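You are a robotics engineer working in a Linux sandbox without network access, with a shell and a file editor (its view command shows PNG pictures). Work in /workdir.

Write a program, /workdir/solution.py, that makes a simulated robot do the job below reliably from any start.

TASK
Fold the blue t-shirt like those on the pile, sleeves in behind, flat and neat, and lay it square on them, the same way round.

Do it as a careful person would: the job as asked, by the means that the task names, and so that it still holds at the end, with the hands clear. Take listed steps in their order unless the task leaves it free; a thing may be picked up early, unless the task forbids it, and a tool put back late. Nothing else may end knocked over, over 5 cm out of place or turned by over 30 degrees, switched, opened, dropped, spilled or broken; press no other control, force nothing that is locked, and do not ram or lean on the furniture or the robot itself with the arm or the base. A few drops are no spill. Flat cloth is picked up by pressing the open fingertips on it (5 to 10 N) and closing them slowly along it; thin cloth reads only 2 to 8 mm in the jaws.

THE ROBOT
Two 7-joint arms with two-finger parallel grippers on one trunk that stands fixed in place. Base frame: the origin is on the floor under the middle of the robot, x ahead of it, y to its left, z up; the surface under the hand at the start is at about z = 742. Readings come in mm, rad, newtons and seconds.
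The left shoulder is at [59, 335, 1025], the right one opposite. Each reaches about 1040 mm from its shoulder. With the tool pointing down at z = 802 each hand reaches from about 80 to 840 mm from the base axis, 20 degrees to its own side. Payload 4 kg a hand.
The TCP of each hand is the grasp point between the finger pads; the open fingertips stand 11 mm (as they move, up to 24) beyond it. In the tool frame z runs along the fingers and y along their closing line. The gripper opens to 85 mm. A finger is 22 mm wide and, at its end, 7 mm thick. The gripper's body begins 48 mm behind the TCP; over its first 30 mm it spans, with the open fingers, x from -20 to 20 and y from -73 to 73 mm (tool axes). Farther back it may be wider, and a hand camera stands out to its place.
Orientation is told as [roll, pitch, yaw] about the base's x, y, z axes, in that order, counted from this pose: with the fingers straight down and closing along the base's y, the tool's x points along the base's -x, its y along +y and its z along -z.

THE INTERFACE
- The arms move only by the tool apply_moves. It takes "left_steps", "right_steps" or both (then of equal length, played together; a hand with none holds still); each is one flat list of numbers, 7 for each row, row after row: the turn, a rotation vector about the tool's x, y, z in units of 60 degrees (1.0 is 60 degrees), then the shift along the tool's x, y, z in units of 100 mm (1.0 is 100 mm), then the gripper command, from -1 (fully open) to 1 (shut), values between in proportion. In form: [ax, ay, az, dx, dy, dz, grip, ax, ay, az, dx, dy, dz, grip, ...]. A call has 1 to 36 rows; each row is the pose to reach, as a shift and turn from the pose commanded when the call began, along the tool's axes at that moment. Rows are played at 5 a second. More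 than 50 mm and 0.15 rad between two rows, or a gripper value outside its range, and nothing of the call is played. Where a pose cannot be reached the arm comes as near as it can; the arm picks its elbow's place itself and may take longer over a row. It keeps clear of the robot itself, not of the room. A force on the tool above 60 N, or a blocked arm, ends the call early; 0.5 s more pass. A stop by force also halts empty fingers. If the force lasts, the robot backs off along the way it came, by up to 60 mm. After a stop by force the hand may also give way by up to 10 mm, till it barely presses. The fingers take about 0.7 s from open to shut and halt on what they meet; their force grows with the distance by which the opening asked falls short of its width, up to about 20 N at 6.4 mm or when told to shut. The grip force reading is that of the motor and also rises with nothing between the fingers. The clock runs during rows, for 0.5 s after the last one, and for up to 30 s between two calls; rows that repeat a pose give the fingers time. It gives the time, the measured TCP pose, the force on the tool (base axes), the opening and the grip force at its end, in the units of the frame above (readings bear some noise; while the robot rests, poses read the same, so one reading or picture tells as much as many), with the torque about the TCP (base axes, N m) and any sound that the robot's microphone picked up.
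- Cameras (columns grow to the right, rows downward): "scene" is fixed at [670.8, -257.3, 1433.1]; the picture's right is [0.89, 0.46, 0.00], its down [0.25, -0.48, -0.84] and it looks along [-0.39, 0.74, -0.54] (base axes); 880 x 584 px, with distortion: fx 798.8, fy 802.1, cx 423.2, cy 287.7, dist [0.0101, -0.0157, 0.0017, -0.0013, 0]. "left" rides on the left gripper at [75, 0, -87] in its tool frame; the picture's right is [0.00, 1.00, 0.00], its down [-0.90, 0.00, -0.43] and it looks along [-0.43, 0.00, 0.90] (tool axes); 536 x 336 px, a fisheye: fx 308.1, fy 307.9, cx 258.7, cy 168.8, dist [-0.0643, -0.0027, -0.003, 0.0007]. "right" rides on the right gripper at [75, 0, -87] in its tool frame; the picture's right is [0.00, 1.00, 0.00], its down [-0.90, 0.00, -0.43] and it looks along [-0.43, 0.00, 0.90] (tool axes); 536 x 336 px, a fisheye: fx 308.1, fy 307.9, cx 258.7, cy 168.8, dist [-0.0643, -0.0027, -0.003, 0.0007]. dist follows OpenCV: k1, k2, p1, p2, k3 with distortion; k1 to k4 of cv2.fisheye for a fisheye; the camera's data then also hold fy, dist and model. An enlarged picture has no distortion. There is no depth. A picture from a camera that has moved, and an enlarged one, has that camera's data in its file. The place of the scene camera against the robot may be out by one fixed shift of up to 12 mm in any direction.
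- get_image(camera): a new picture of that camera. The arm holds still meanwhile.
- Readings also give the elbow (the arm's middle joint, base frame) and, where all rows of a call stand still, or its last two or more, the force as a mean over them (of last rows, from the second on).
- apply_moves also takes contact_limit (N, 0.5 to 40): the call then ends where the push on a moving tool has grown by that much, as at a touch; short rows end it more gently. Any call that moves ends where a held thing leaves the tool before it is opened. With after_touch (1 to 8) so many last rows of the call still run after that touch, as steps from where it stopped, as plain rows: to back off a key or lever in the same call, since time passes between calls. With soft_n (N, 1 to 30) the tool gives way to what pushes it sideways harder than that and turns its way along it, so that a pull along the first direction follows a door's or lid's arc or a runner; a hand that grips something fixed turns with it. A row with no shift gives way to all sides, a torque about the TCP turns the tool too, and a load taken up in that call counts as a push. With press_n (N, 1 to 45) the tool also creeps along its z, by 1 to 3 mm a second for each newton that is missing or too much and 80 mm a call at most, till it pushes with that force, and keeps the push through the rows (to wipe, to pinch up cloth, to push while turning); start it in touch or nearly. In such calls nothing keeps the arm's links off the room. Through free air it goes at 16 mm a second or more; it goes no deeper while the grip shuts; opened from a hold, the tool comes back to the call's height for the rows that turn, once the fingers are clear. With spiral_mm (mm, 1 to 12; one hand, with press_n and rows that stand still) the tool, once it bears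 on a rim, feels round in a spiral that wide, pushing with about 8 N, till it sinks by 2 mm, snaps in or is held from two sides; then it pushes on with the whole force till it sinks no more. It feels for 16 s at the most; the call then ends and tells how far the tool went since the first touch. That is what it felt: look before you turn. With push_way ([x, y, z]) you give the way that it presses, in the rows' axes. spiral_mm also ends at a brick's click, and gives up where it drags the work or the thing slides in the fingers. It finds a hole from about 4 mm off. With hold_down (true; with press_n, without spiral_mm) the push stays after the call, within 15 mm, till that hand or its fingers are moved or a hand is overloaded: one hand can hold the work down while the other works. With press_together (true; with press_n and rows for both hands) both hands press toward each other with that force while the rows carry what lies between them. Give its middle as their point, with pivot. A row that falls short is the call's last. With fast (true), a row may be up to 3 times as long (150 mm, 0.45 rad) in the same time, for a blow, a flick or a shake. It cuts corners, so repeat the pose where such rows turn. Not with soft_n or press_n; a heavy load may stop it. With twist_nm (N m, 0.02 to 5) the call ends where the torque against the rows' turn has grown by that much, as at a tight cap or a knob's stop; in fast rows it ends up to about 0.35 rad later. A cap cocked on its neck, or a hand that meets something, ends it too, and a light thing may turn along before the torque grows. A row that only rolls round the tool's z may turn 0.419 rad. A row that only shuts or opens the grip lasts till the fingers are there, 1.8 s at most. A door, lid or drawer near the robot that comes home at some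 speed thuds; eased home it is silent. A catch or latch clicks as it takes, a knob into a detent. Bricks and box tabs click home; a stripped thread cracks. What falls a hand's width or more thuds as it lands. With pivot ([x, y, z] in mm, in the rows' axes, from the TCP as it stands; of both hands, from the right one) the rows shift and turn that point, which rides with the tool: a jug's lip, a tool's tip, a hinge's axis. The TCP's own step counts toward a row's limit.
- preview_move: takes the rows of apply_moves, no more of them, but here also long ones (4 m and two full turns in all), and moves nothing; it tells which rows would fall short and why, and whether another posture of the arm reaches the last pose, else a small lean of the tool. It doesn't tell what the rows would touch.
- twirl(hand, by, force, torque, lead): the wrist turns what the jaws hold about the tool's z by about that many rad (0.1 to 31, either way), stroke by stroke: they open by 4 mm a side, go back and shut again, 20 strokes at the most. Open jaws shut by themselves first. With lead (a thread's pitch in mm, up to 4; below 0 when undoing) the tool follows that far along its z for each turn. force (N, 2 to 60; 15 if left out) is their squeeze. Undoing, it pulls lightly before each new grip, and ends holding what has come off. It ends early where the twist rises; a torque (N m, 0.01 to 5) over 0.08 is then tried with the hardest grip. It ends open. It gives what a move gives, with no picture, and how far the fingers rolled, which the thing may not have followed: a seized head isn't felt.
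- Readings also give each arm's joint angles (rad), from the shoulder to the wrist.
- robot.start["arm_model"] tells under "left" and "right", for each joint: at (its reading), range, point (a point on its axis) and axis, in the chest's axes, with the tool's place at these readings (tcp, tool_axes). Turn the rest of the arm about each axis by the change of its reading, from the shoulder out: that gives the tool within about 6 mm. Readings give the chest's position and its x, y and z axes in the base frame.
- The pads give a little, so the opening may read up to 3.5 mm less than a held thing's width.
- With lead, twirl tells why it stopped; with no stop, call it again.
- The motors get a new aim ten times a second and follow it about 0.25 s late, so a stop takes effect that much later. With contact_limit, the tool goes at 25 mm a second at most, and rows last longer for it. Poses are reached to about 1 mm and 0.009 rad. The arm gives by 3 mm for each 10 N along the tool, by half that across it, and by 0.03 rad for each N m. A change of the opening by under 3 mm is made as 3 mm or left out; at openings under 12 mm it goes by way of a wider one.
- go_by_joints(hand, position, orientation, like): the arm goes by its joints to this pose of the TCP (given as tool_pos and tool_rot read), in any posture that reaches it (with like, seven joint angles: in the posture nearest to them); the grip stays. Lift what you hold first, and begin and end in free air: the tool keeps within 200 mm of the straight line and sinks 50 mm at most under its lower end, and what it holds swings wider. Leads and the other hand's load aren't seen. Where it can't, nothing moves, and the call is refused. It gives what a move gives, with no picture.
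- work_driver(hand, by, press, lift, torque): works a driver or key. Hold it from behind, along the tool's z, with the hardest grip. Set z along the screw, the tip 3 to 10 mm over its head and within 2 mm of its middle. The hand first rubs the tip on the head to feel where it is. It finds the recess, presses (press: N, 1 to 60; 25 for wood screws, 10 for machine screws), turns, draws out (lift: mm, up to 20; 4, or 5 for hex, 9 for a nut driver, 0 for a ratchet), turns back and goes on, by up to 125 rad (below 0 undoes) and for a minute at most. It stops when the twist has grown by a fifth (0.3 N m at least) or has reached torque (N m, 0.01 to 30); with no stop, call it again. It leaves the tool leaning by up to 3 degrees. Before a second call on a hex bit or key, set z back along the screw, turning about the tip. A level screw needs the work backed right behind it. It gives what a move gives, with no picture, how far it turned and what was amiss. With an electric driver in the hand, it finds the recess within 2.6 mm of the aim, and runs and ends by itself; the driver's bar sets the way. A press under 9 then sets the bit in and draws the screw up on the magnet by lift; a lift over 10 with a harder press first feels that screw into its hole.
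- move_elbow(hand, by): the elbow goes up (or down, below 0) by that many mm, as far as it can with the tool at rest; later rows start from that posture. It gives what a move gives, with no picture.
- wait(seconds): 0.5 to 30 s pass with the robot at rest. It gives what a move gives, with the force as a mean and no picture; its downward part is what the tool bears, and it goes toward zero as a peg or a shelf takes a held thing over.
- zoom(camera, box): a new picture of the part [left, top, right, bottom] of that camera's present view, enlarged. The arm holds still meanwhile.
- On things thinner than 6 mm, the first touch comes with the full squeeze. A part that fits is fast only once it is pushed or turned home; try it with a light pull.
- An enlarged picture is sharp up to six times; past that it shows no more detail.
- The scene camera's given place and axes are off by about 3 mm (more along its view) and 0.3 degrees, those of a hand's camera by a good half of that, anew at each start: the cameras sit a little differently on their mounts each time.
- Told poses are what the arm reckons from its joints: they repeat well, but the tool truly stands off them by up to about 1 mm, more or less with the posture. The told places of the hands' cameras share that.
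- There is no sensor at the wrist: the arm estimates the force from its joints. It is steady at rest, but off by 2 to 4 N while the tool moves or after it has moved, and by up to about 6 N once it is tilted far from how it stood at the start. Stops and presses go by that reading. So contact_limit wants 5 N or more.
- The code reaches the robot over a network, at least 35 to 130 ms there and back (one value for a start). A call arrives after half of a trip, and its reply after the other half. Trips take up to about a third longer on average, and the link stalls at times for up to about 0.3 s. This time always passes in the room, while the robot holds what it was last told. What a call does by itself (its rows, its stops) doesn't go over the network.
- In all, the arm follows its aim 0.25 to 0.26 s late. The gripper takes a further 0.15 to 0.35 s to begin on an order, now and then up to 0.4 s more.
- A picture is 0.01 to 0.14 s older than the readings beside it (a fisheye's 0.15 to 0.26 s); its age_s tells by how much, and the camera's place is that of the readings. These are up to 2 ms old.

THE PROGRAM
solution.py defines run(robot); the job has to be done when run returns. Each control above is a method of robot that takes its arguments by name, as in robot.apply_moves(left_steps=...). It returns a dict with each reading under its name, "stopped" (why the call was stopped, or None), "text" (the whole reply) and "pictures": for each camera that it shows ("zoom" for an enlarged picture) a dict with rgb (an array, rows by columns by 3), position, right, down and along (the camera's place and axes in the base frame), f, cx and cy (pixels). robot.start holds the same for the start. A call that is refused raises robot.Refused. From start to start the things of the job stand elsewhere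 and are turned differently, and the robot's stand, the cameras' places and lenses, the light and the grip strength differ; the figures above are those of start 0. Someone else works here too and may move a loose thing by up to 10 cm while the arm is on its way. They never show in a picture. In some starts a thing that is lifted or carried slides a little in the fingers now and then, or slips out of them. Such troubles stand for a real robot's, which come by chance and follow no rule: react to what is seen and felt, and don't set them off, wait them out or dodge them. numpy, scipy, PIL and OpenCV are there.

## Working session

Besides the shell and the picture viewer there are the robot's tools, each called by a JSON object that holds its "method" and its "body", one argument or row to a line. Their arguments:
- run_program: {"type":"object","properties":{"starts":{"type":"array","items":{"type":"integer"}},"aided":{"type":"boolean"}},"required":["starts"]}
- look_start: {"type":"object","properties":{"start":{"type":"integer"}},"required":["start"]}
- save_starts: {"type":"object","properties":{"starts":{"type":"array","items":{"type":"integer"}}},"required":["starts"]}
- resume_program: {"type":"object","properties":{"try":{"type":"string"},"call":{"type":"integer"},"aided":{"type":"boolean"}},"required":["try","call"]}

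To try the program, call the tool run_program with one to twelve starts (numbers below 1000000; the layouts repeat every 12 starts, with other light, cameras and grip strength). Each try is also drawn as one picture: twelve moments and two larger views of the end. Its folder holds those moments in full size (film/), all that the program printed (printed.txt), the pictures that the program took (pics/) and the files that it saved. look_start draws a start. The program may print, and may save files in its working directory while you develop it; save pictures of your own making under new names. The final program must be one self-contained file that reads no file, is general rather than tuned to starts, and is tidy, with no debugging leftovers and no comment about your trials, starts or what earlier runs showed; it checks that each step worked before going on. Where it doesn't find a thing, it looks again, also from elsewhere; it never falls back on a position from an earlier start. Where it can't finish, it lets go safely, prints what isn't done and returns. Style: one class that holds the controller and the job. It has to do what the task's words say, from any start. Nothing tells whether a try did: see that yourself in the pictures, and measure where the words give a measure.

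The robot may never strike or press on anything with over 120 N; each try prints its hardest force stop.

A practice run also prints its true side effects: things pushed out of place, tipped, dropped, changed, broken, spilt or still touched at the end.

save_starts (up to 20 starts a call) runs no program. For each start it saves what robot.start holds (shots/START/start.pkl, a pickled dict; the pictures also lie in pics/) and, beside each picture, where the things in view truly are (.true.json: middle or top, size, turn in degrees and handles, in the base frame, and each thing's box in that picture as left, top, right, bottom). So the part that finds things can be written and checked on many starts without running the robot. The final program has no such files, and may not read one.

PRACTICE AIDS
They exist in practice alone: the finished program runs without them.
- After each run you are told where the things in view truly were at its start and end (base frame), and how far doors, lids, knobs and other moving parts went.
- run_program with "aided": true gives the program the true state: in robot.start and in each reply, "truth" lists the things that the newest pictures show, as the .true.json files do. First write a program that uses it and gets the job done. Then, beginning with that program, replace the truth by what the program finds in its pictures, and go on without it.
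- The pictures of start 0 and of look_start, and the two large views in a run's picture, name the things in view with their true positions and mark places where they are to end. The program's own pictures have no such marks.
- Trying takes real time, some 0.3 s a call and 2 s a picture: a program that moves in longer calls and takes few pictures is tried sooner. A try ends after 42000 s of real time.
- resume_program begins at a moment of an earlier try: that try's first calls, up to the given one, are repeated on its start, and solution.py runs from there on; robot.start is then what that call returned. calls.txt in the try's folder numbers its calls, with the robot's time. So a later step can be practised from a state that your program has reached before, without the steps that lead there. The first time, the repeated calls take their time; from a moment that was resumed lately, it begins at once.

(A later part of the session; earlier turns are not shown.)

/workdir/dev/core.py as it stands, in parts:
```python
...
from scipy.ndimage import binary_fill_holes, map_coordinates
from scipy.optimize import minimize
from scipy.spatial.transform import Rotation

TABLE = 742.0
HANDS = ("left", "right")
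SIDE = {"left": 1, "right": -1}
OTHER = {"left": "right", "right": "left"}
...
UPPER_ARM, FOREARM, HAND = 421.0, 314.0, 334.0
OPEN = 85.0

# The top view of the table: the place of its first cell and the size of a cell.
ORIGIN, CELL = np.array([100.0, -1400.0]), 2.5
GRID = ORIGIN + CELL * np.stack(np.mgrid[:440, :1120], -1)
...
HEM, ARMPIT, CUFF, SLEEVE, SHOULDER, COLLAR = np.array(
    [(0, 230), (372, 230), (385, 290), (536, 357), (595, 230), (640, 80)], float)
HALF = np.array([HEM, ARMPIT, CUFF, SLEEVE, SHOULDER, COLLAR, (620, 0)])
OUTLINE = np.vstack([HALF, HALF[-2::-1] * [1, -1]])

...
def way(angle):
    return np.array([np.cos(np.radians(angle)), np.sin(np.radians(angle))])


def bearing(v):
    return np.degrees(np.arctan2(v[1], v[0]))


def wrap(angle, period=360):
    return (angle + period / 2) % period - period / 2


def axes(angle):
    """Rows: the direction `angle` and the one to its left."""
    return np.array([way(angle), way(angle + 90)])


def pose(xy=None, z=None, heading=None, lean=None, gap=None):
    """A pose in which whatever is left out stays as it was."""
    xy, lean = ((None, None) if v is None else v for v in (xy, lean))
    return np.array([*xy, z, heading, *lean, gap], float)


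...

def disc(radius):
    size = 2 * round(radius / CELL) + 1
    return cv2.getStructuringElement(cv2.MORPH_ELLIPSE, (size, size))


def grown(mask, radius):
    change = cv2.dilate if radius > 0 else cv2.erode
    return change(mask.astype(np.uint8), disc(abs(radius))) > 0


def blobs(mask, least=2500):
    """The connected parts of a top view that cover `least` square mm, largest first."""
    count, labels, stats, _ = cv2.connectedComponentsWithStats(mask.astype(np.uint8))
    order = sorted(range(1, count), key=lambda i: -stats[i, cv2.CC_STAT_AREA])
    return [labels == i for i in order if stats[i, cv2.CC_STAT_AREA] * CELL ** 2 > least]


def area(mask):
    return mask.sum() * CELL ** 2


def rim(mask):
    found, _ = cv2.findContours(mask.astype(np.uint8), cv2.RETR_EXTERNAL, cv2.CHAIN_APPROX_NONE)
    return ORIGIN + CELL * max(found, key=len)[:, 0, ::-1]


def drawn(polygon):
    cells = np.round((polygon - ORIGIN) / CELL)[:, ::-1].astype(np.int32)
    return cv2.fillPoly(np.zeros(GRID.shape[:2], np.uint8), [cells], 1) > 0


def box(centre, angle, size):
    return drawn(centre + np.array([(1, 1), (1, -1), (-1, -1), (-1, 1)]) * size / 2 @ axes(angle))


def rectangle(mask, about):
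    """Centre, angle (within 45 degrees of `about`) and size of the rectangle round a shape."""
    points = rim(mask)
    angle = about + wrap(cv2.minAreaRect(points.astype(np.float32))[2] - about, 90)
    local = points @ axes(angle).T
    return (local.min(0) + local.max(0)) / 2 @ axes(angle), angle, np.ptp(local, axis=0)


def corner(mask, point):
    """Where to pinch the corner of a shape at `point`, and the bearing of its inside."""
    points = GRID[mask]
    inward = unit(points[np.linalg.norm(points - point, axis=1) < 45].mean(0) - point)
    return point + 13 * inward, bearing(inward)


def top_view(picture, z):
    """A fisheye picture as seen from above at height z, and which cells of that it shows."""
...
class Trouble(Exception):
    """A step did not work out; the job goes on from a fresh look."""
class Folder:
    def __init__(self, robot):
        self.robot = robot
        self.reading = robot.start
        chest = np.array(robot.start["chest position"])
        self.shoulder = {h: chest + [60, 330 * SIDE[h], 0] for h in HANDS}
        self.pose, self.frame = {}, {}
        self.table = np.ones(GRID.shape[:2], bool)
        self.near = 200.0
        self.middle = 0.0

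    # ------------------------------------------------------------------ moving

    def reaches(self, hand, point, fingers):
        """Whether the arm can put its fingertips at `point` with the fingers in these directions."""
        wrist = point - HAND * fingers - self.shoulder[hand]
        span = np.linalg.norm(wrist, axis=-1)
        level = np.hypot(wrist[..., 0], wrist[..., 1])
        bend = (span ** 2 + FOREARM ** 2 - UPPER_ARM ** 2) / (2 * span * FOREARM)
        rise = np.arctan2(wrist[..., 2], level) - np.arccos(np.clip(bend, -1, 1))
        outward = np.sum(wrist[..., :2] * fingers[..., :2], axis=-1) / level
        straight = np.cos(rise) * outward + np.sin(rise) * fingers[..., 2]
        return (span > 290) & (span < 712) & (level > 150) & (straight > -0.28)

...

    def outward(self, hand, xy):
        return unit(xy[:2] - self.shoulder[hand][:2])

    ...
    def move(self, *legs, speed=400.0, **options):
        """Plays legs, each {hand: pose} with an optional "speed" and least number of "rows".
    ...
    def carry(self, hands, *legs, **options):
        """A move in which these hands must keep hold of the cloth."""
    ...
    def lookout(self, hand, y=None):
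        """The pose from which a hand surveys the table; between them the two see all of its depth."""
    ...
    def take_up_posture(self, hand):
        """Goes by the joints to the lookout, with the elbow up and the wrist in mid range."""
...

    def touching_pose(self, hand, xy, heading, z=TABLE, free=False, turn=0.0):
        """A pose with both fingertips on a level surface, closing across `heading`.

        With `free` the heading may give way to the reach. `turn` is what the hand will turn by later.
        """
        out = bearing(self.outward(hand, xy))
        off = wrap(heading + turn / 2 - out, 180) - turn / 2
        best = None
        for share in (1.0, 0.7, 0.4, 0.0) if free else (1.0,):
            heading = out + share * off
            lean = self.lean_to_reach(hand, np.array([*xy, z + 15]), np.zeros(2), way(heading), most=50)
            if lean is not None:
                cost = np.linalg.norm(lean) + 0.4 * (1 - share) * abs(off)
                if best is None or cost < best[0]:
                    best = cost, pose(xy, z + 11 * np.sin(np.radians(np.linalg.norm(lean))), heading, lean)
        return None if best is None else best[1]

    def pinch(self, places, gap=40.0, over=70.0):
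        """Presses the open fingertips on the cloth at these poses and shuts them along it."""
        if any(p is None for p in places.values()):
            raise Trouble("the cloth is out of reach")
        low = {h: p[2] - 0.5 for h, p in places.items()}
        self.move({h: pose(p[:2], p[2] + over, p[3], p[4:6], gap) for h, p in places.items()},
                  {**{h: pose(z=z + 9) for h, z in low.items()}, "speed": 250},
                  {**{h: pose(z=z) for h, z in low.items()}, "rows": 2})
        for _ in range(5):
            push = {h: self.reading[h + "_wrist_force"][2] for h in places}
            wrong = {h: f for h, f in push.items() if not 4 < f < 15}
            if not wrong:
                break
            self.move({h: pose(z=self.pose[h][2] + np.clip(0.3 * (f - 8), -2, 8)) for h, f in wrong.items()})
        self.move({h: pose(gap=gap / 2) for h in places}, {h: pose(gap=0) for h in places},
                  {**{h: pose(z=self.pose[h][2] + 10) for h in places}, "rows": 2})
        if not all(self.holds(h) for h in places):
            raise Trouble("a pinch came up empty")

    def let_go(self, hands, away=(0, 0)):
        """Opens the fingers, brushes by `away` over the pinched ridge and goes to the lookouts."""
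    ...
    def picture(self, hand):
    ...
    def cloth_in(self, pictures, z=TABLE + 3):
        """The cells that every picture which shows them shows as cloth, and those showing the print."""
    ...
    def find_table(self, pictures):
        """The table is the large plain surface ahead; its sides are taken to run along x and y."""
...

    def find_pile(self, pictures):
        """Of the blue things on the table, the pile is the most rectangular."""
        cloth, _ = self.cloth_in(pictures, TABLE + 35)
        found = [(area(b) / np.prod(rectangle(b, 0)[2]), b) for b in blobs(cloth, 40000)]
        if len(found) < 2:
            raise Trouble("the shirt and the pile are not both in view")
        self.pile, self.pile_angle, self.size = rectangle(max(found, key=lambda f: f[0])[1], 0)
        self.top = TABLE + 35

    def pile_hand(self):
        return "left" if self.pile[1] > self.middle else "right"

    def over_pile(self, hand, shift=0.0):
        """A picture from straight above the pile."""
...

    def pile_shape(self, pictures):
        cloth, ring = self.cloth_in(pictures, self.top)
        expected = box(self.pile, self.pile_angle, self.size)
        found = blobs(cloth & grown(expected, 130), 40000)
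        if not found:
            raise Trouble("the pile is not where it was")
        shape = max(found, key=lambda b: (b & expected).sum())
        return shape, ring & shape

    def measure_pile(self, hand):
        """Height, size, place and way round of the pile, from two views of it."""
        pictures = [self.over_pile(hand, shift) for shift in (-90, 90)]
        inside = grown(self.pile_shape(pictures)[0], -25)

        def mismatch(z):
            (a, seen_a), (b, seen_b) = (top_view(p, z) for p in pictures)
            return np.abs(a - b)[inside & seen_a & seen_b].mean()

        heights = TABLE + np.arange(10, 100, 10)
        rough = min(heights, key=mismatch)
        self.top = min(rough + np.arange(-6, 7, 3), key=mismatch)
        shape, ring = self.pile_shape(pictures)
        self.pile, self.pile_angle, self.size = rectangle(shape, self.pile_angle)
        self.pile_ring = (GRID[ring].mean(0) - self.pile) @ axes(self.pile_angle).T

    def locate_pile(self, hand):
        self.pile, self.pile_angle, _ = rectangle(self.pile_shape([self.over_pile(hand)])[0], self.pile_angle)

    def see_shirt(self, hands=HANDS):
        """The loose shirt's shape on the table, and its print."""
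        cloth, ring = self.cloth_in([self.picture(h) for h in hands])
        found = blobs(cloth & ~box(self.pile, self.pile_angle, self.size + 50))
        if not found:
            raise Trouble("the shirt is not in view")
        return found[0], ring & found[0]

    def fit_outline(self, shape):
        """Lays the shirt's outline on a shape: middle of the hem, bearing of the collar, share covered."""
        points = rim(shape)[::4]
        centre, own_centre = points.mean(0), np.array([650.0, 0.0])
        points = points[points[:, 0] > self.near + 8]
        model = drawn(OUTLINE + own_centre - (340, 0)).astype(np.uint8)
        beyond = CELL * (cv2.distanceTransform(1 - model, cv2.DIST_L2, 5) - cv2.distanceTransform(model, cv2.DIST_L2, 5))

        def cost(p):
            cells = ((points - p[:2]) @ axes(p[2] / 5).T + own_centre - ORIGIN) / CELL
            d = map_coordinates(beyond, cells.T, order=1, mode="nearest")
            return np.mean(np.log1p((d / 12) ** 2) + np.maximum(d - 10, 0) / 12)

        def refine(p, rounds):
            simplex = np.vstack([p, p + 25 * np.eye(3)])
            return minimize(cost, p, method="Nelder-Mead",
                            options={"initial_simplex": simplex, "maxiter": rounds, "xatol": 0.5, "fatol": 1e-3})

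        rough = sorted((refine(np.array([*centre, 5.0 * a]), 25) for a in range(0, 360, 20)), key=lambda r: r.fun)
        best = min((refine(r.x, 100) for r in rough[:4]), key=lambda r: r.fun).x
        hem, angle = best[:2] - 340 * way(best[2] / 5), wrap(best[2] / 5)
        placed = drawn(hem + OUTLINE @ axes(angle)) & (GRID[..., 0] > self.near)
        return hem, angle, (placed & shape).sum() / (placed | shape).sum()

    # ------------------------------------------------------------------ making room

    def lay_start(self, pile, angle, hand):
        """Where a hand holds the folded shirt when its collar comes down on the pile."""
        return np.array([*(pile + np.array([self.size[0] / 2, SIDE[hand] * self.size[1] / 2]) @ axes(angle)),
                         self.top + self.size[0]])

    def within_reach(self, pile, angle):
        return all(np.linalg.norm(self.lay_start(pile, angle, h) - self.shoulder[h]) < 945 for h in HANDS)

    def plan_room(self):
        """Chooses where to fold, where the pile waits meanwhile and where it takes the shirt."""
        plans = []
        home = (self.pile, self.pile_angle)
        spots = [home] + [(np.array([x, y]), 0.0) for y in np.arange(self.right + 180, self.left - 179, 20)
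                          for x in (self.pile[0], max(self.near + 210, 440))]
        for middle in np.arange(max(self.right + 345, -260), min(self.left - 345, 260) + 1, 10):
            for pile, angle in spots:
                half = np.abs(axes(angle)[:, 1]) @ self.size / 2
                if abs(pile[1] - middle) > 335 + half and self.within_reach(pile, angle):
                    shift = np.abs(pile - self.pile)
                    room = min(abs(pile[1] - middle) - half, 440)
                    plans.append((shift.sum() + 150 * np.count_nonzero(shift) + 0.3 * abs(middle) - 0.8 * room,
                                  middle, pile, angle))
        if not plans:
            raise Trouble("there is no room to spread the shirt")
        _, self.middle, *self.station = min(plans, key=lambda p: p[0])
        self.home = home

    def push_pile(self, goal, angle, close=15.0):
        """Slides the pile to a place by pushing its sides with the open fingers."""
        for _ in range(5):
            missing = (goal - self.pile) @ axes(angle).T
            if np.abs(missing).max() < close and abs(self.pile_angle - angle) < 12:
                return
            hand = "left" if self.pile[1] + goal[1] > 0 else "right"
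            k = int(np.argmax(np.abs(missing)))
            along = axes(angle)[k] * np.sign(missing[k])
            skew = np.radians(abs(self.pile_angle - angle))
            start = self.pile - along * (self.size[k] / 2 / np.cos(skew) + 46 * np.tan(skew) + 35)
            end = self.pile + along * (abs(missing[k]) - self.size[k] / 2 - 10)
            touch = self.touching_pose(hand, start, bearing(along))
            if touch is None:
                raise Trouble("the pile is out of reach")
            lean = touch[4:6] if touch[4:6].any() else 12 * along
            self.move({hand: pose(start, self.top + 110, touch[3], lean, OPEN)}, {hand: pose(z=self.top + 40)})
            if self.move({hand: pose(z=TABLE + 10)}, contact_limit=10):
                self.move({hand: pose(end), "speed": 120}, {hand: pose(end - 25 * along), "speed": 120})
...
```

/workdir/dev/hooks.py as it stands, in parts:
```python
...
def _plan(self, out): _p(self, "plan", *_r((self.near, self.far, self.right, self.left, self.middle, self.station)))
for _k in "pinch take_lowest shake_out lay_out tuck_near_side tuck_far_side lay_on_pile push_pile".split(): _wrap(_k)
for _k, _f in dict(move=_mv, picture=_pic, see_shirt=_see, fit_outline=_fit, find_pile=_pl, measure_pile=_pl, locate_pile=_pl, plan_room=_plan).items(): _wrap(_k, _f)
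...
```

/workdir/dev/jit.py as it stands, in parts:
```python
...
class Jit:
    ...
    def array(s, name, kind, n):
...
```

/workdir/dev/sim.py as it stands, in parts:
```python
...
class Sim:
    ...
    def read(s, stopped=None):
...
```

```bash
cd /workdir; cp dev/core.py dev/core_v1.py
python3 - <<'E'
s=open('/workdir/dev/core.py').read()

# ---------------- geometry helpers
s=s.replace('''def disc(radius):''','''def fingers_for(lean):
    """The direction of the fingers at one or more leans."""
    size = np.radians(np.linalg.norm(lean, axis=-1, keepdims=True))
    return np.concatenate([np.radians(lean) * np.sinc(size / np.pi), -np.cos(size)], -1)


def disc(radius):''')
s=s.replace('''def rectangle(mask, about):''','''def depth_in(mask):
    """A function that tells how far points lie inside a shape; outside it is negative."""
    inside, outside = (cv2.distanceTransform(m.astype(np.uint8), cv2.DIST_L2, 5) for m in (mask, ~mask))
    field = CELL * (inside - outside)
    return lambda points: map_coordinates(field, ((points - ORIGIN) / CELL).T, order=1, mode="nearest")


def descend(cost, start, step, rounds):
    simplex = np.vstack([start, start + np.diag(step)])
    return minimize(cost, start, method="Nelder-Mead",
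                    options={"initial_simplex": simplex, "maxiter": rounds, "xatol": 0.2, "fatol": 1e-3})


def rectangle(mask, about):''')

a=s.index("    def reaches("); b=s.index("    def outward(")
s=s[:a]+'''    def arm_line(self, hand, point, fingers):
        """Elbow and wrist of an arm with its fingertips at `point`, and whether it can stand so."""
        wrist = point - HAND * fingers - self.shoulder[hand]
        span, level = np.linalg.norm(wrist, axis=-1), np.hypot(wrist[..., 0], wrist[..., 1])
        bend = (span ** 2 + FOREARM ** 2 - UPPER_ARM ** 2) / (2 * span * FOREARM)
        rise = np.arctan2(wrist[..., 2], level) - np.arccos(np.clip(bend, -1, 1))
        forearm = np.stack([*(wrist[..., :2].T * np.cos(rise) / level), np.sin(rise)], -1)
        good = (span > 290) & (span < 712) & (level > 150) & (np.sum(forearm * fingers, axis=-1) > -0.28)
        wrist = wrist + self.shoulder[hand]
        return wrist - FOREARM * forearm, wrist, good

    def lean_to_reach(self, hand, point, lean, towards, most=100):
        """The nearest lean to `lean`, changed in the direction `towards`, that reaches the point."""
        leans = lean + np.array(sorted(np.arange(-45.0, most), key=abs))[:, None] * towards
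        good = self.arm_line(hand, point, fingers_for(leans))[2]
        return leans[np.argmax(good)] if good.any() else None

    def arm_points(self, hand, p):
        """Points along the middle of an arm, from its post to its hand and camera."""
        fingers = fingers_for(p[4:6])
        elbow, wrist, _ = self.arm_line(hand, p[:3], fingers)
        camera = p[:3] - 110 * fingers + [*(60 * way(p[3])), 0]
        joints = [self.shoulder[hand] - [0, 0, 280], self.shoulder[hand], elbow, wrist, p[:3] - 90 * fingers, camera]
        return np.vstack([np.linspace(a, b, 7) for a, b in zip(joints, joints[1:])])

'''+s[b:]

a=s.index("    def touching_pose("); b=s.index("    def pinch(")
s=s[:a]+'''    def touching_poses(self, hand, xy, heading, z, give, turn):
        """Poses with both fingertips level at height z, closing across `heading`, each with its awkwardness."""
        out, found = bearing(self.outward(hand, xy)), []
        for skew in np.linspace(-give, give, 7) if give else (0,):
            own = out + wrap(heading + skew + turn / 2 - out, 180) - turn / 2
            sizes = np.arange(-48.0, 49, 4)
            good = self.arm_line(hand, np.array([*xy, z + 15]), fingers_for(sizes[:, None] * way(own)))[2]
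            found += [(abs(size) + 25 * (skew / max(give, 1)) ** 2,
                       pose(xy, z + 11 * np.sin(np.radians(abs(size))), own, size * way(own)))
                      for size in sizes[good]]
        return sorted(found, key=lambda f: f[0])[:40]

    def touching(self, places, z=TABLE, give=70, turn=0.0):
        """The easiest poses in which hands touch their places, each (xy, heading), clear of each other.

        The headings may be off by `give`; `turn` is what the hands will turn by later. None if there are none.
        """
        choices = [self.touching_poses(h, *p, z, give, turn) for h, p in places.items()]
        if not all(choices):
            return None
        if len(places) == 1:
            return {h: choices[0][0][1] for h in places}
        first, second = (np.array([self.arm_points(h, p) for _, p in c]) for h, c in zip(places, choices))
        gaps = cdist(np.vstack(first), np.vstack(second)).reshape(*first.shape[:2], *second.shape[:2]).min(axis=(1, 3))
        cost = np.add.outer(*([c for c, _ in choice] for choice in choices)) + np.maximum(175 - gaps, 0)
        best = np.unravel_index(np.argmin(cost), cost.shape)
        return {h: c[i][1] for h, c, i in zip(places, choices, best)} if gaps[best] > 115 else None

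'''+s[b:]
s=s.replace('''        if any(p is None for p in places.values()):
            raise Trouble("the cloth is out of reach")''','''        if places is None:
            raise Trouble("the cloth is out of reach")''')
s=s.replace("np.clip(0.3 * (f - 8), -2, 8)","np.clip(0.35 * (f - 8), -3, 8)").replace("for _ in range(5):\n            push","for _ in range(8):\n            push")
s=s.replace("from scipy.optimize import minimize\n","from scipy.optimize import minimize\nfrom scipy.spatial.distance import cdist\n")

a=s.index("    def find_pile("); b=s.index("    def pile_hand(")
s=s[:a]+'''    def fit_pile(self, cloth, starts, free_size=False):
        """Lays the pile's rectangle on the edges of the cloth, passing over whatever lies against it."""
        depth, along = depth_in(cloth), np.linspace(-0.4, 0.4, 12)[:, None]
        edges = np.vstack([along * [1, 0] + [0, 0.5], along * [1, 0] - [0, 0.5], along * [0, 1] - [0.5, 0],
                           [(0.5, 0.26), (0.5, -0.26)] * 3])

        def cost(p):
            d = depth(p[:2] + edges * (p[3:] if free_size else self.size) @ axes(p[2]))
            return np.mean(np.where(d < 0, -d, np.minimum(d, 12)))

        rough = min((descend(cost, np.r_[s, self.size][:3 + 2 * free_size], [20, 20, 6, 8, 8][:3 + 2 * free_size], 60)
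                     for s in starts), key=lambda r: r.fun)
        best = descend(cost, rough.x, np.full(len(rough.x), 4.0), 200)
        if best.fun > 7:
            raise Trouble("the pile is not in view")
        self.pile, self.pile_angle = best.x[:2], best.x[2]
        if free_size:
            self.size = best.x[3:]

    def find_pile(self, pictures):
        """The pile is the rectangle of cloth with the print near its middle."""
        cloth, ring = self.cloth_in(pictures, self.top)
        centres = [GRID[b].mean(0) for b in blobs(grown(ring, 10), 2000)]
        if not centres:
            raise Trouble("the pile is not in view")
        self.fit_pile(cloth, [(*c, a) for c in centres for a in (-30, 0, 30)])

'''+s[b:]
a=s.index("    def pile_shape("); b=s.index("    def see_shirt(")
s=s[:a]+'''    def measure_pile(self, hand):
        """Height, size and place of the pile, from two views of it."""
        pictures = [self.over_pile(hand, shift) for shift in (-90, 90)]
        self.find_pile(pictures)
        inside = box(self.pile, self.pile_angle, self.size - 50)

        def mismatch(z):
            (a, seen_a), (b, seen_b) = (top_view(p, z) for p in pictures)
            return np.abs(a - b)[inside & seen_a & seen_b].mean()

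        rough = min(TABLE + np.arange(10, 100, 10), key=mismatch)
        self.top = min(rough + np.arange(-6, 7, 3), key=mismatch)
        self.fit_pile(self.cloth_in(pictures, self.top)[0], [(*self.pile, self.pile_angle)], free_size=True)

    def locate_pile(self, hand):
        cloth, _ = self.cloth_in([self.over_pile(hand)], self.top)
        shifts = [(0, 0), *(70 * way(a) for a in range(0, 360, 60))]
        self.fit_pile(cloth, [(*(self.pile + s), self.pile_angle) for s in shifts])

'''+s[b:]
s=s.replace("box(self.pile, self.pile_angle, self.size + 50))\n        if not found:\n            raise Trouble(\"the shirt is not in view\")","self.pile_shadow(pictures))\n        if not found:\n            raise Trouble(\"the shirt is not in view\")")
s=s.replace('''        cloth, ring = self.cloth_in([self.picture(h) for h in hands])
        found = blobs(cloth & ~self.pile_shadow''','''        pictures = [self.picture(h) for h in hands]
        cloth, ring = self.cloth_in(pictures)
        found = blobs(cloth & ~self.pile_shadow''')
s=s.replace('''    def see_shirt(''','''    def pile_shadow(self, pictures):
        """The cells of the table that the pile covers or hides."""
        corners = self.pile + CORNERS * (self.size + 24) / 2 @ axes(self.pile_angle)
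        behind = [p["position"][:2] + (corners - p["position"][:2]) * (p["position"][2] - TABLE) / (p["position"][2] - self.top)
                  for p in pictures]
        return drawn(cv2.convexHull(np.float32(np.vstack([corners, *behind])))[:, 0])

    def see_shirt(''')
s=s.replace("np.array([(1, 1), (1, -1), (-1, -1), (-1, 1)]) * size / 2","CORNERS * size / 2").replace("OPEN = 85.0\n","OPEN = 85.0\nCORNERS = np.array([(1, 1), (1, -1), (-1, -1), (-1, 1)])\n")
s=s.replace("        self.middle = 0.0\n","        self.middle = 0.0\n        self.size, self.top = np.array([350.0, 275.0]), TABLE + 35\n")

a=s.index("    def fit_outline("); b=s.index("    # ------------------------------------------------------------------ making room")
s=s[:a]+'''    def fit_outline(self, shape, ring):
        """Lays the shirt's outline on a shape: middle of the hem, bearing of the collar, share covered."""
        points, waist, spot = rim(shape)[::4], np.array([340.0, 0.0]), np.array([650.0, 0.0])
        depth = depth_in(drawn(OUTLINE - waist + spot))
        centre = points.mean(0)
        emblem = GRID[ring].mean(0) if area(ring) > 1500 else None

        def cost(p):
            d = depth((points - p[:2]) @ axes(p[2]).T + spot)
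            astray = 0 if emblem is None else np.linalg.norm((emblem - p[:2]) @ axes(p[2]).T + waist - EMBLEM)
            return np.mean(np.log1p((d / 12) ** 2) + np.maximum(-d - 10, 0) / 12) + astray / 100

        step = [25, 25, 5]
        rough = sorted((descend(cost, np.array([*centre, a]), step, 25) for a in range(0, 360, 20)), key=lambda r: r.fun)
        best = min((descend(cost, r.x, step, 100) for r in rough[:4]), key=lambda r: r.fun).x
        hem, angle = best[:2] - waist[0] * way(best[2]), wrap(best[2])
        placed = drawn(hem + OUTLINE @ axes(angle))
        return hem, angle, (placed & shape).sum() / (placed | shape).sum()

'''+s[b:]
s=s.replace("OUTLINE = np.vstack","EMBLEM = np.array([450.0, 0.0])\nOUTLINE = np.vstack")

a=s.index("    def lay_start(")
s=s[:a]+'''    def within_reach(self, pile, angle):
        """Whether both hands get to where they hold the shirt when its collar comes down on the pile."""
        holds = pile + np.array([(self.size[0] / 2, SIDE[h] * (self.size[1] / 2 - INSET)) for h in HANDS]) @ axes(angle)
        return all(np.linalg.norm([*xy, self.top + self.size[0]] - self.shoulder[h]) < 945 for h, xy in zip(HANDS, holds))

    def half_width(self, angle):
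        return np.abs(axes(angle)[:, 1]) @ self.size / 2

    def plan_room(self, shape):
        """Chooses where the pile stands meanwhile, and where beside it the shirt is folded."""
        self.side = 1 if GRID[shape][:, 1].mean() > self.pile[1] else -1
        edge = self.left if self.side > 0 else -self.right
        self.home = self.pile, self.pile_angle
        plans = []
        for pile, angle in [self.home] + [(np.array([x, y]), 0.0) for x in (self.pile[0], max(self.near + 200, 440))
                                          for y in np.arange(self.right + 120, self.left - 119, 10)]:
            middle = max(self.side * pile[1] + self.half_width(angle) + 345, min(40, edge - 340))
            if middle <= edge - 340 and self.within_reach(pile, angle):
                shift = np.abs(pile - self.pile)
                plans.append((shift.sum() + 150 * np.count_nonzero(shift) + 4 * max(middle - 240, 0), middle, pile, angle))
        if not plans:
            raise Trouble("there is no room to spread the shirt")
        _, middle, *self.station = min(plans, key=lambda p: p[0])
        self.middle = self.side * middle

    def push_pile(self, goal, angle, close=15.0):
        """Slides the pile to a place by pushing its sides with the open fingers."""
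        for _ in range(6):
            missing = (goal - self.pile) @ axes(angle).T
            if np.abs(missing).max() < close and abs(self.pile_angle - angle) < 12:
                return
            k = int(np.argmax(np.abs(missing)))
            along = axes(angle)[k] * np.sign(missing[k])
            skew = np.radians(abs(self.pile_angle - angle))
            start = self.pile - along * (self.size[k] / 2 / np.cos(skew) + 46 * np.tan(skew) + 35)
            end = self.pile + along * (abs(missing[k]) - self.size[k] / 2 - 10)
            hand = "left" if start[1] + end[1] > 0 else "right"
            touch = self.touching({hand: (start, bearing(along))}, give=0)
            if touch is None:
                raise Trouble("the pile is out of reach")
            heading, lean = touch[hand][3], touch[hand][4:6]
            self.move({OTHER[hand]: self.lookout(OTHER[hand], -SIDE[hand] * 450),
                       hand: pose(start, self.top + 140, heading, lean if lean.any() else 12 * along, OPEN)},
                      {hand: pose(z=self.top + 15)})
            if self.move({hand: pose(z=TABLE + 10)}, contact_limit=10):
                self.move({hand: pose(end), "speed": 120}, {hand: pose(end - 25 * along), "speed": 120})
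                self.pile, self.pile_angle = self.pile + along * abs(missing[k]), angle
            self.move({hand: pose(z=self.top + 150)})
            self.locate_pile(hand)
        raise Trouble("the pile does not slide into place")

    # ------------------------------------------------------------------ spreading

    def lane(self, hand):
        """From which y to which a hand can trail the shirt towards its own side."""
        edge = self.pile[1] + self.side * self.half_width(self.pile_angle)
        low, high = sorted(SIDE[hand] * np.array([edge, self.left if self.side > 0 else self.right]))
        start = max(low + 50, -230)
        return SIDE[hand] * start, SIDE[hand] * min(start + 660, high - 40)

    def trail(self, hand):
        """Hangs the shirt from one hand and trails it out on the table; returns the corner at its far end."""
        side, other, x = SIDE[hand], OTHER[hand], 520 + (self.near - 180) / 2
        start, end = self.lane(hand)
        self.carry([hand], {hand: pose(z=self.pose[hand][2] + 200)},
                   {hand: pose((x, start), TABLE + 820, lean=(0, 0)), other: self.lookout(other, start - side * 400)},
                   {"rows": 2}, {hand: pose((x, 0.75 * start + 0.25 * end), TABLE + 580)},
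                   {hand: pose((x, end), TABLE + 130), other: self.lookout(other, start + side * 60)})
        shape, _ = self.see_shirt([other])
        points = rim(shape & (side * GRID[..., 1] < side * end - 150))
        return corner(shape, points[np.argmax(np.linalg.norm(points - self.pose[hand][:2], axis=1))])

    def span(self):
        return np.linalg.norm(self.pose["left"][:3] - self.pose["right"][:3])

    def facing(self):
        """The direction across the line between the hands."""
        return wrap(bearing(self.pose["left"][:2] - self.pose["right"][:2]) - 90)

    def abreast(self, centre, z, width, angle=0.0):
        """A leg that holds the shirt's edge across the direction `angle` without twisting it."""
        turn = wrap(angle - self.facing())
        return {h: pose(centre + SIDE[h] * width / 2 * way(angle + 90), z, self.pose[h][3] + turn, (0, 0)) for h in HANDS}

    def stretch(self, centre, z, width):
        """Widens the hold until the held edge is taut; returns the width at which it just is."""
        for _ in range(12):
            pull = (self.reading["right_wrist_force"][1] - self.reading["left_wrist_force"][1]) / 2
            if pull > 3.3:
                return width - (pull - 1.5) / 0.3
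            if width > 790:
                break
            width += 22
            self.carry(HANDS, self.abreast(centre, z, width))
        return width

    def farthest(self, width, z):
        """How far ahead the hands can hold the shirt at height z."""
        return min(self.far - 45, *(s[0] + np.sqrt(985 ** 2 - (self.middle + SIDE[h] * width / 2 - s[1]) ** 2 - (z - s[2]) ** 2)
                                    for h, s in self.shoulder.items()))

    def hang(self, height):
        """Lifts the shirt clear of the table with both hands and pulls its upper edge taut."""
        width, z = self.span(), TABLE + height
        centre = np.array([self.farthest(width, z) - 90, self.middle])
        self.carry(HANDS, self.abreast(centre - (70, 0), TABLE + 0.6 * height, width - 50),
                   self.abreast(centre, z, width - 25), self.abreast(centre, z, width))
        return self.stretch(centre, z, width)

    def lay_out(self, width, length, end, height=10):
        """Lays the hanging shirt on the table, drawing it towards the robot as far as x = end."""
        y, z = self.middle, TABLE + length + 20
        start = min(end + length + 50, self.farthest(width, z))
        self.carry(HANDS, {**self.abreast((start, y), z, width), "speed": 200}, {"rows": 2},
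                   self.abreast((start - 40, y), min(z - 50, TABLE + start - end - 70), width),
                   self.abreast((end + 55, y), TABLE + height + 30, width),
                   {**self.abreast((end, y), TABLE + height, width), "speed": 200}, speed=350)

    def lay_from_corners(self):
        """Lays out the shirt held by two neighbouring corners; their distance tells how long it hangs."""
        width = self.hang(720)
        self.lay_out(width, np.interp(width, (440, 530, 600, 680), (630, 690, 690, 560)), max(self.near + 15, 200))
        self.let_go(HANDS)

    def take_up(self, shape):
        """Pinches an outlying bit of the crumpled shirt with the hand that has room to trail it."""
        points = rim(shape)[::3]
        outlying = np.linalg.norm(points - points.mean(0), axis=1) + self.chance.normal(0, 8, len(points))
        for hand in sorted(HANDS, key=lambda h: -SIDE[h] * np.diff(self.lane(h))[0]):
            effort = np.linalg.norm(points - self.shoulder[hand][:2], axis=1)
            point = points[np.argmax(outlying - np.maximum(np.abs(effort - 520) - 170, 0))]
            places = self.touching({hand: corner(shape, point)})
            if places:
                self.pinch(places, over=170)
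                return hand
        raise Trouble("the shirt is out of reach")

    def shake_out(self, shape):
        """Finds opposite corners of the shirt by letting it hang, then a third, and lays it out from two."""
        hand = self.take_up(shape)
        other = OTHER[hand]
        for enough in (745, 650, 650, 0):
            tip = self.trail(hand)
            if np.linalg.norm([*tip[0], TABLE] - self.pose[hand][:3]) > enough:
                break
            self.move({hand: pose(z=TABLE + 60)}, {hand: pose(gap=50)},
                      {hand: pose(z=TABLE + 200), other: self.lookout(other, self.pose[other][1] - SIDE[hand] * 400)})
            self.pinch(self.touching({hand: tip}))
        self.pinch(self.touching({other: tip}))
        self.lay_out(self.hang(600), 500, max(self.near + 40, 260), height=60)
        free = "left" if self.middle > 0 else "right"
        self.move({free: pose(gap=50)}, {free: pose(z=TABLE + 200)}, {free: self.lookout(free, self.middle + 30 * SIDE[free])})
        shape, _ = self.see_shirt([free])
        points = rim(shape & (np.abs(GRID[..., 1] - self.middle) < 300))
        self.pinch(self.touching({free: corner(shape, points[np.argmax(points[:, 0])])}))
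        self.lay_from_corners()

    def side_corners(self, shape, hem, angle, side):
        """The hem corner and the sleeve tip on one side of the fitted outline, and how far they are off."""
        points, found, off = rim(shape), [], 0.0
        for own, outwards in ((HEM, (-0.7, 0.7)), (SLEEVE, (0.4, 0.9))):
            place = hem + own * [1, side] @ axes(angle)
            distance = np.linalg.norm(points - place, axis=1)
            best = np.argmax(points @ (np.multiply(outwards, [1, side]) @ axes(angle)) - 0.3 * distance)
            found.append(corner(shape, points[best]))
            off += distance[best]
        return found, off

    def pair(self, left, right, **options):
        """Poses for pinching two places whose line is then turned to run across in front of the robot."""
        turn = wrap(90 - bearing(left[0] - right[0]))
        return self.touching({"left": left, "right": right}, turn=turn, **options) if abs(turn) < 115 else None

    def best_side(self, shape, hem, angle, face_up):
        """Poses for taking the shirt by one side, if possible so that it comes down face up."""
        choices = []
        for side in (1, -1):
            corners, off = self.side_corners(shape, hem, angle, side)
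            for order in (1, -1):
                places = self.pair(*corners[::order])
                if places:
                    choices.append((off + 250 * ((side * order < 0) != face_up), places))
        return min(choices, key=lambda c: c[0])[1] if choices else None

    def fold_line(self, shape, origin, angle, offset, inset=12):
        """Points just inside the ends of a line across a shape, `offset` to the left of `origin`."""
        local = (GRID[shape] - origin) @ axes(angle).T
        along = local[np.abs(local[:, 1] - offset) < 12, 0]
        if not len(along):
            raise Trouble("the shirt is not where it was laid")
        return [origin + np.array([d, offset]) @ axes(angle) for d in (along.min() + inset, along.max() - inset)]

    def first_fold(self, shape, hem, angle):
        """Poses for pinching the nearer long fold line at the hem and the shoulder, if both lie open."""
        side = 1 if way(angle + 90)[0] < 0 else -1
        ends = self.fold_line(shape, hem, angle, side * (self.size[1] / 2 + 5))
        if np.linalg.norm(ends[0] - ends[1]) > 565:
            return self.pair(*[(end, angle) for end in ends[::-side]], give=20)
        return None

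    def spread(self):
        """Lays the shirt out again and again until it lies flat and face up; returns where its first fold is taken."""
        for _ in range(10):
            shape, ring = self.see_shirt()
            hem, angle, fit = self.fit_outline(shape, ring)
            face_up = area(ring) > 1500
            places = fit > 0.83 and face_up and self.first_fold(shape, hem, angle)
            if places:
                return places
            places = fit > 0.7 and self.best_side(shape, hem, angle, face_up)
            if places:
                self.pinch(places)
                self.lay_from_corners()
            else:
                self.shake_out(shape)
        raise Trouble("the shirt does not come to lie flat")

    # ------------------------------------------------------------------ folding

    def tuck_near_side(self, places):
        """Hangs the shirt from a long fold line and lays it down on the side that hangs in front."""
        self.pinch(places, gap=32)
        self.lay_out(self.hang(540), 500, max(self.near + 35, 355))
        self.let_go(HANDS, away=(-30, 0))

    def tuck_far_side(self):
        """Raises the far fold line like a page, so that the side hangs behind it, and lays it back."""
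        shape, ring = self.see_shirt()
        points = rim(shape)
        edge = points[(points[:, 0] < np.percentile(points[:, 0], 3) + 40) & (np.abs(points[:, 1] - self.middle) < 250)]
        slope, x = np.polyfit(edge[:, 1] - self.middle, edge[:, 0], 1)
        angle = bearing((slope, 1))
        ends = self.fold_line(shape, np.array([x, self.middle]), angle, -(self.size[1] + 5))
        self.pinch(self.pair((ends[1], angle), (ends[0], angle), give=20), gap=32)
        centre, across, width = np.mean(ends, axis=0), way(angle - 90), self.span() + 5
        self.carry(HANDS, self.abreast(centre - 215 * across, TABLE + 232, width, angle - 90), {"rows": 3},
                   self.abreast(centre - 35 * across, TABLE + 48, width, angle - 90),
                   {**self.abreast(centre - 8 * across, TABLE + 14, width, angle - 90), "speed": 120}, speed=220)
        self.let_go(HANDS, away=30 * across)

    def lay_on_pile(self):
        """Takes the strip where it is to be folded across, so that the hem hangs behind, and lays it down."""
        self.locate_pile(self.pile_hand())
        self.push_pile(*self.station, close=30)
        self.move({h: self.lookout(h) for h in HANDS})
        shape, ring = self.see_shirt()
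        centre, angle, size = rectangle(shape, 90)
        if (GRID[ring].mean(0) - centre) @ way(angle) < 0:
            angle -= 180
        length = self.size[0] + 15
        fold = centre + (size[0] / 2 - length) * way(angle)
        right, left = self.fold_line(shape, fold, angle + 90, 0, INSET)
        self.pinch(self.touching({"left": (left, angle + 90), "right": (right, angle + 90)},
                                 z=TABLE + 3, give=25, turn=self.pile_angle - angle), gap=36)
        width, along, z = self.span() + 2, way(self.pile_angle), self.top + length + 25
        lifted = np.array([max(fold[0], 540), 0.5 * (fold[1] + 0.6 * length * way(angle)[1])])
        end = self.pile - (self.size[0] / 2 - 8) * along
        start = end + (length + 5) * along
        self.carry(HANDS, {h: pose(self.pose[h][:2] + 0.2 * length * way(angle), TABLE + 0.7 * length) for h in HANDS},
                   *(self.abreast(lifted + share * (start - lifted), z, width, angle + min(1.5 * share, 1) * (self.pile_angle - angle))
                     for share in np.linspace(0, 1, 7)), {"rows": 5}, speed=250)
        self.carry(HANDS, self.abreast(end + 40 * along, self.top + 50, width, self.pile_angle),
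                   {**self.abreast(end, self.top + 18, width, self.pile_angle), "speed": 100}, speed=200)
        self.let_go(HANDS, away=-30 * along)

    # ------------------------------------------------------------------ the job

    def run(self):
        for hand in HANDS:
            self.take_up_posture(hand)
        pictures = [self.picture(h) for h in HANDS]
        self.find_table(pictures)
        self.find_pile(pictures)
        shape, _ = self.see_shirt()
        hand = "left" if self.pile[1] > 0 else "right"
        self.move({OTHER[hand]: self.lookout(OTHER[hand], -SIDE[hand] * 400)})
        self.measure_pile(hand)
        self.plan_room(shape)
        if self.side * (self.station[0][1] - self.pile[1]) < 0:
            self.push_pile(*self.station)
        self.move({h: self.lookout(h) for h in HANDS})
        for _ in range(5):
            try:
                self.tuck_near_side(self.spread())
                self.tuck_far_side()
                self.lay_on_pile()
                self.push_pile(*self.home, close=25)
                return
            except Trouble as trouble:
                print(trouble)
                self.let_go(HANDS)


def run(robot):
    Folder(robot).run()
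'''
s=s.replace("CORNERS = np","INSET = 55.0  # how far inside its long edges the folded strip is pinched\nCORNERS = np")
s=s.replace("        self.middle = 0.0\n","        self.middle = 0.0\n        self.chance = np.random.default_rng(0)\n",1)
open('/workdir/dev/core.py','w').write(s)
h=open('/workdir/dev/hooks.py').read()
h=h.replace("pinch take_lowest shake_out lay_out","pinch trail shake_out hang lay_out")
open('/workdir/dev/hooks.py','w').write(h)
E
time G=1 ./loc "7 8 3 9" limit=240
```

```text
RESULT 8 bad t=18 awake=1 over(near,far,right,left)=[-87, 25, -541, 497] neck=[150, 513] up=0.71 top=67 pile=0/0 maxF=0 KB=7000 wall=3 warn: [] EXC 
RESULT 7 bad t=20 awake=1 over(near,far,right,left)=[-70, 104, -536, 605] neck=[110, 624] up=0.47 top=51 pile=0/0 maxF=0 KB=7000 wall=3 warn: [] EXC 
RESULT 3 bad t=17 awake=1 over(near,far,right,left)=[105, -230, -419, 415] neck=[-235, 443] up=0.52 top=108 pile=0/0 maxF=0 KB=7000 wall=5 warn: [] EXC 
RESULT 9 bad t=18 awake=1 over(near,far,right,left)=[-103, -5, -361, 333] neck=[90, 452] up=0.41 top=79 pile=0/0 maxF=0 KB=4000 wall=5 warn: [] EXC 
real	0m9.197s
user	0m16.165s
sys	0m0.926s
```

```bash
cd /workdir; tail -30 sim/7/out.txt; wc -l dev/*.py; cat mk loc
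```

```text
!! Traceback (most recent call last):
  File "/workdir/dev/sim.py", line 214, in <module>
    try: runpy.run_path(prog)["run"](s)
         ~~~~~~~~~~~~~~~~~~~~~~~~~~~^^^
  File "/tmp/prog2735.py", line 773, in run
    Folder(robot).run()
    ~~~~~~~~~~~~~~~~~^^
  File "/tmp/prog2735.py", line 756, in run
    self.plan_room(shape)
    ~~~~~~~~~~~~~~^^^^^^^
  File "/tmp/prog2735.py", line 792, in g
    if after: after(self, out, *a, **k)
              ~~~~~^^^^^^^^^^^^^^^^^^^^
TypeError: _plan() takes 2 positional arguments but 3 were given

RESULT 7 bad t=20 awake=1 over(near,far,right,left)=[-70, 104, -536, 605] neck=[110, 624] up=0.47 top=51 pile=0/0 maxF=0 KB=7000
    97 dev/base.py
    26 dev/cam.py
   168 dev/cloth.py
   773 dev/core.py
   674 dev/core_v1.py
    15 dev/e1.py
    64 dev/e2.py
   117 dev/e3.py
    42 dev/hooks.py
   121 dev/jit.py
    11 dev/k1.py
    28 dev/kin.py
     5 dev/lg.py
    39 dev/mock.py
   815 dev/prog.py
    92 dev/rig.py
    13 dev/sheet.py
   220 dev/sim.py
   334 dev/sol_e3.py
     8 dev/strip.py
    18 dev/t1.py
    24 dev/tc.py
    16 dev/tops.py
    15 dev/tv.py
  3735 total
#!/bin/bash
cat /workdir/dev/core.py /workdir/dev/hooks.py > /workdir/dev/prog.py
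#!/bin/bash
# loc "starts" [k=v...]: local runs on 2 cores
/workdir/mk; S=$1; shift; export OMP_NUM_THREADS=1 OPENBLAS_NUM_THREADS=1; cp /workdir/dev/prog.py /tmp/prog$$.py
echo $S | tr ' ' '\n' | xargs -P2 -I{} python3 /workdir/dev/sim.py {} prog=/tmp/prog$$.py "$@"
```

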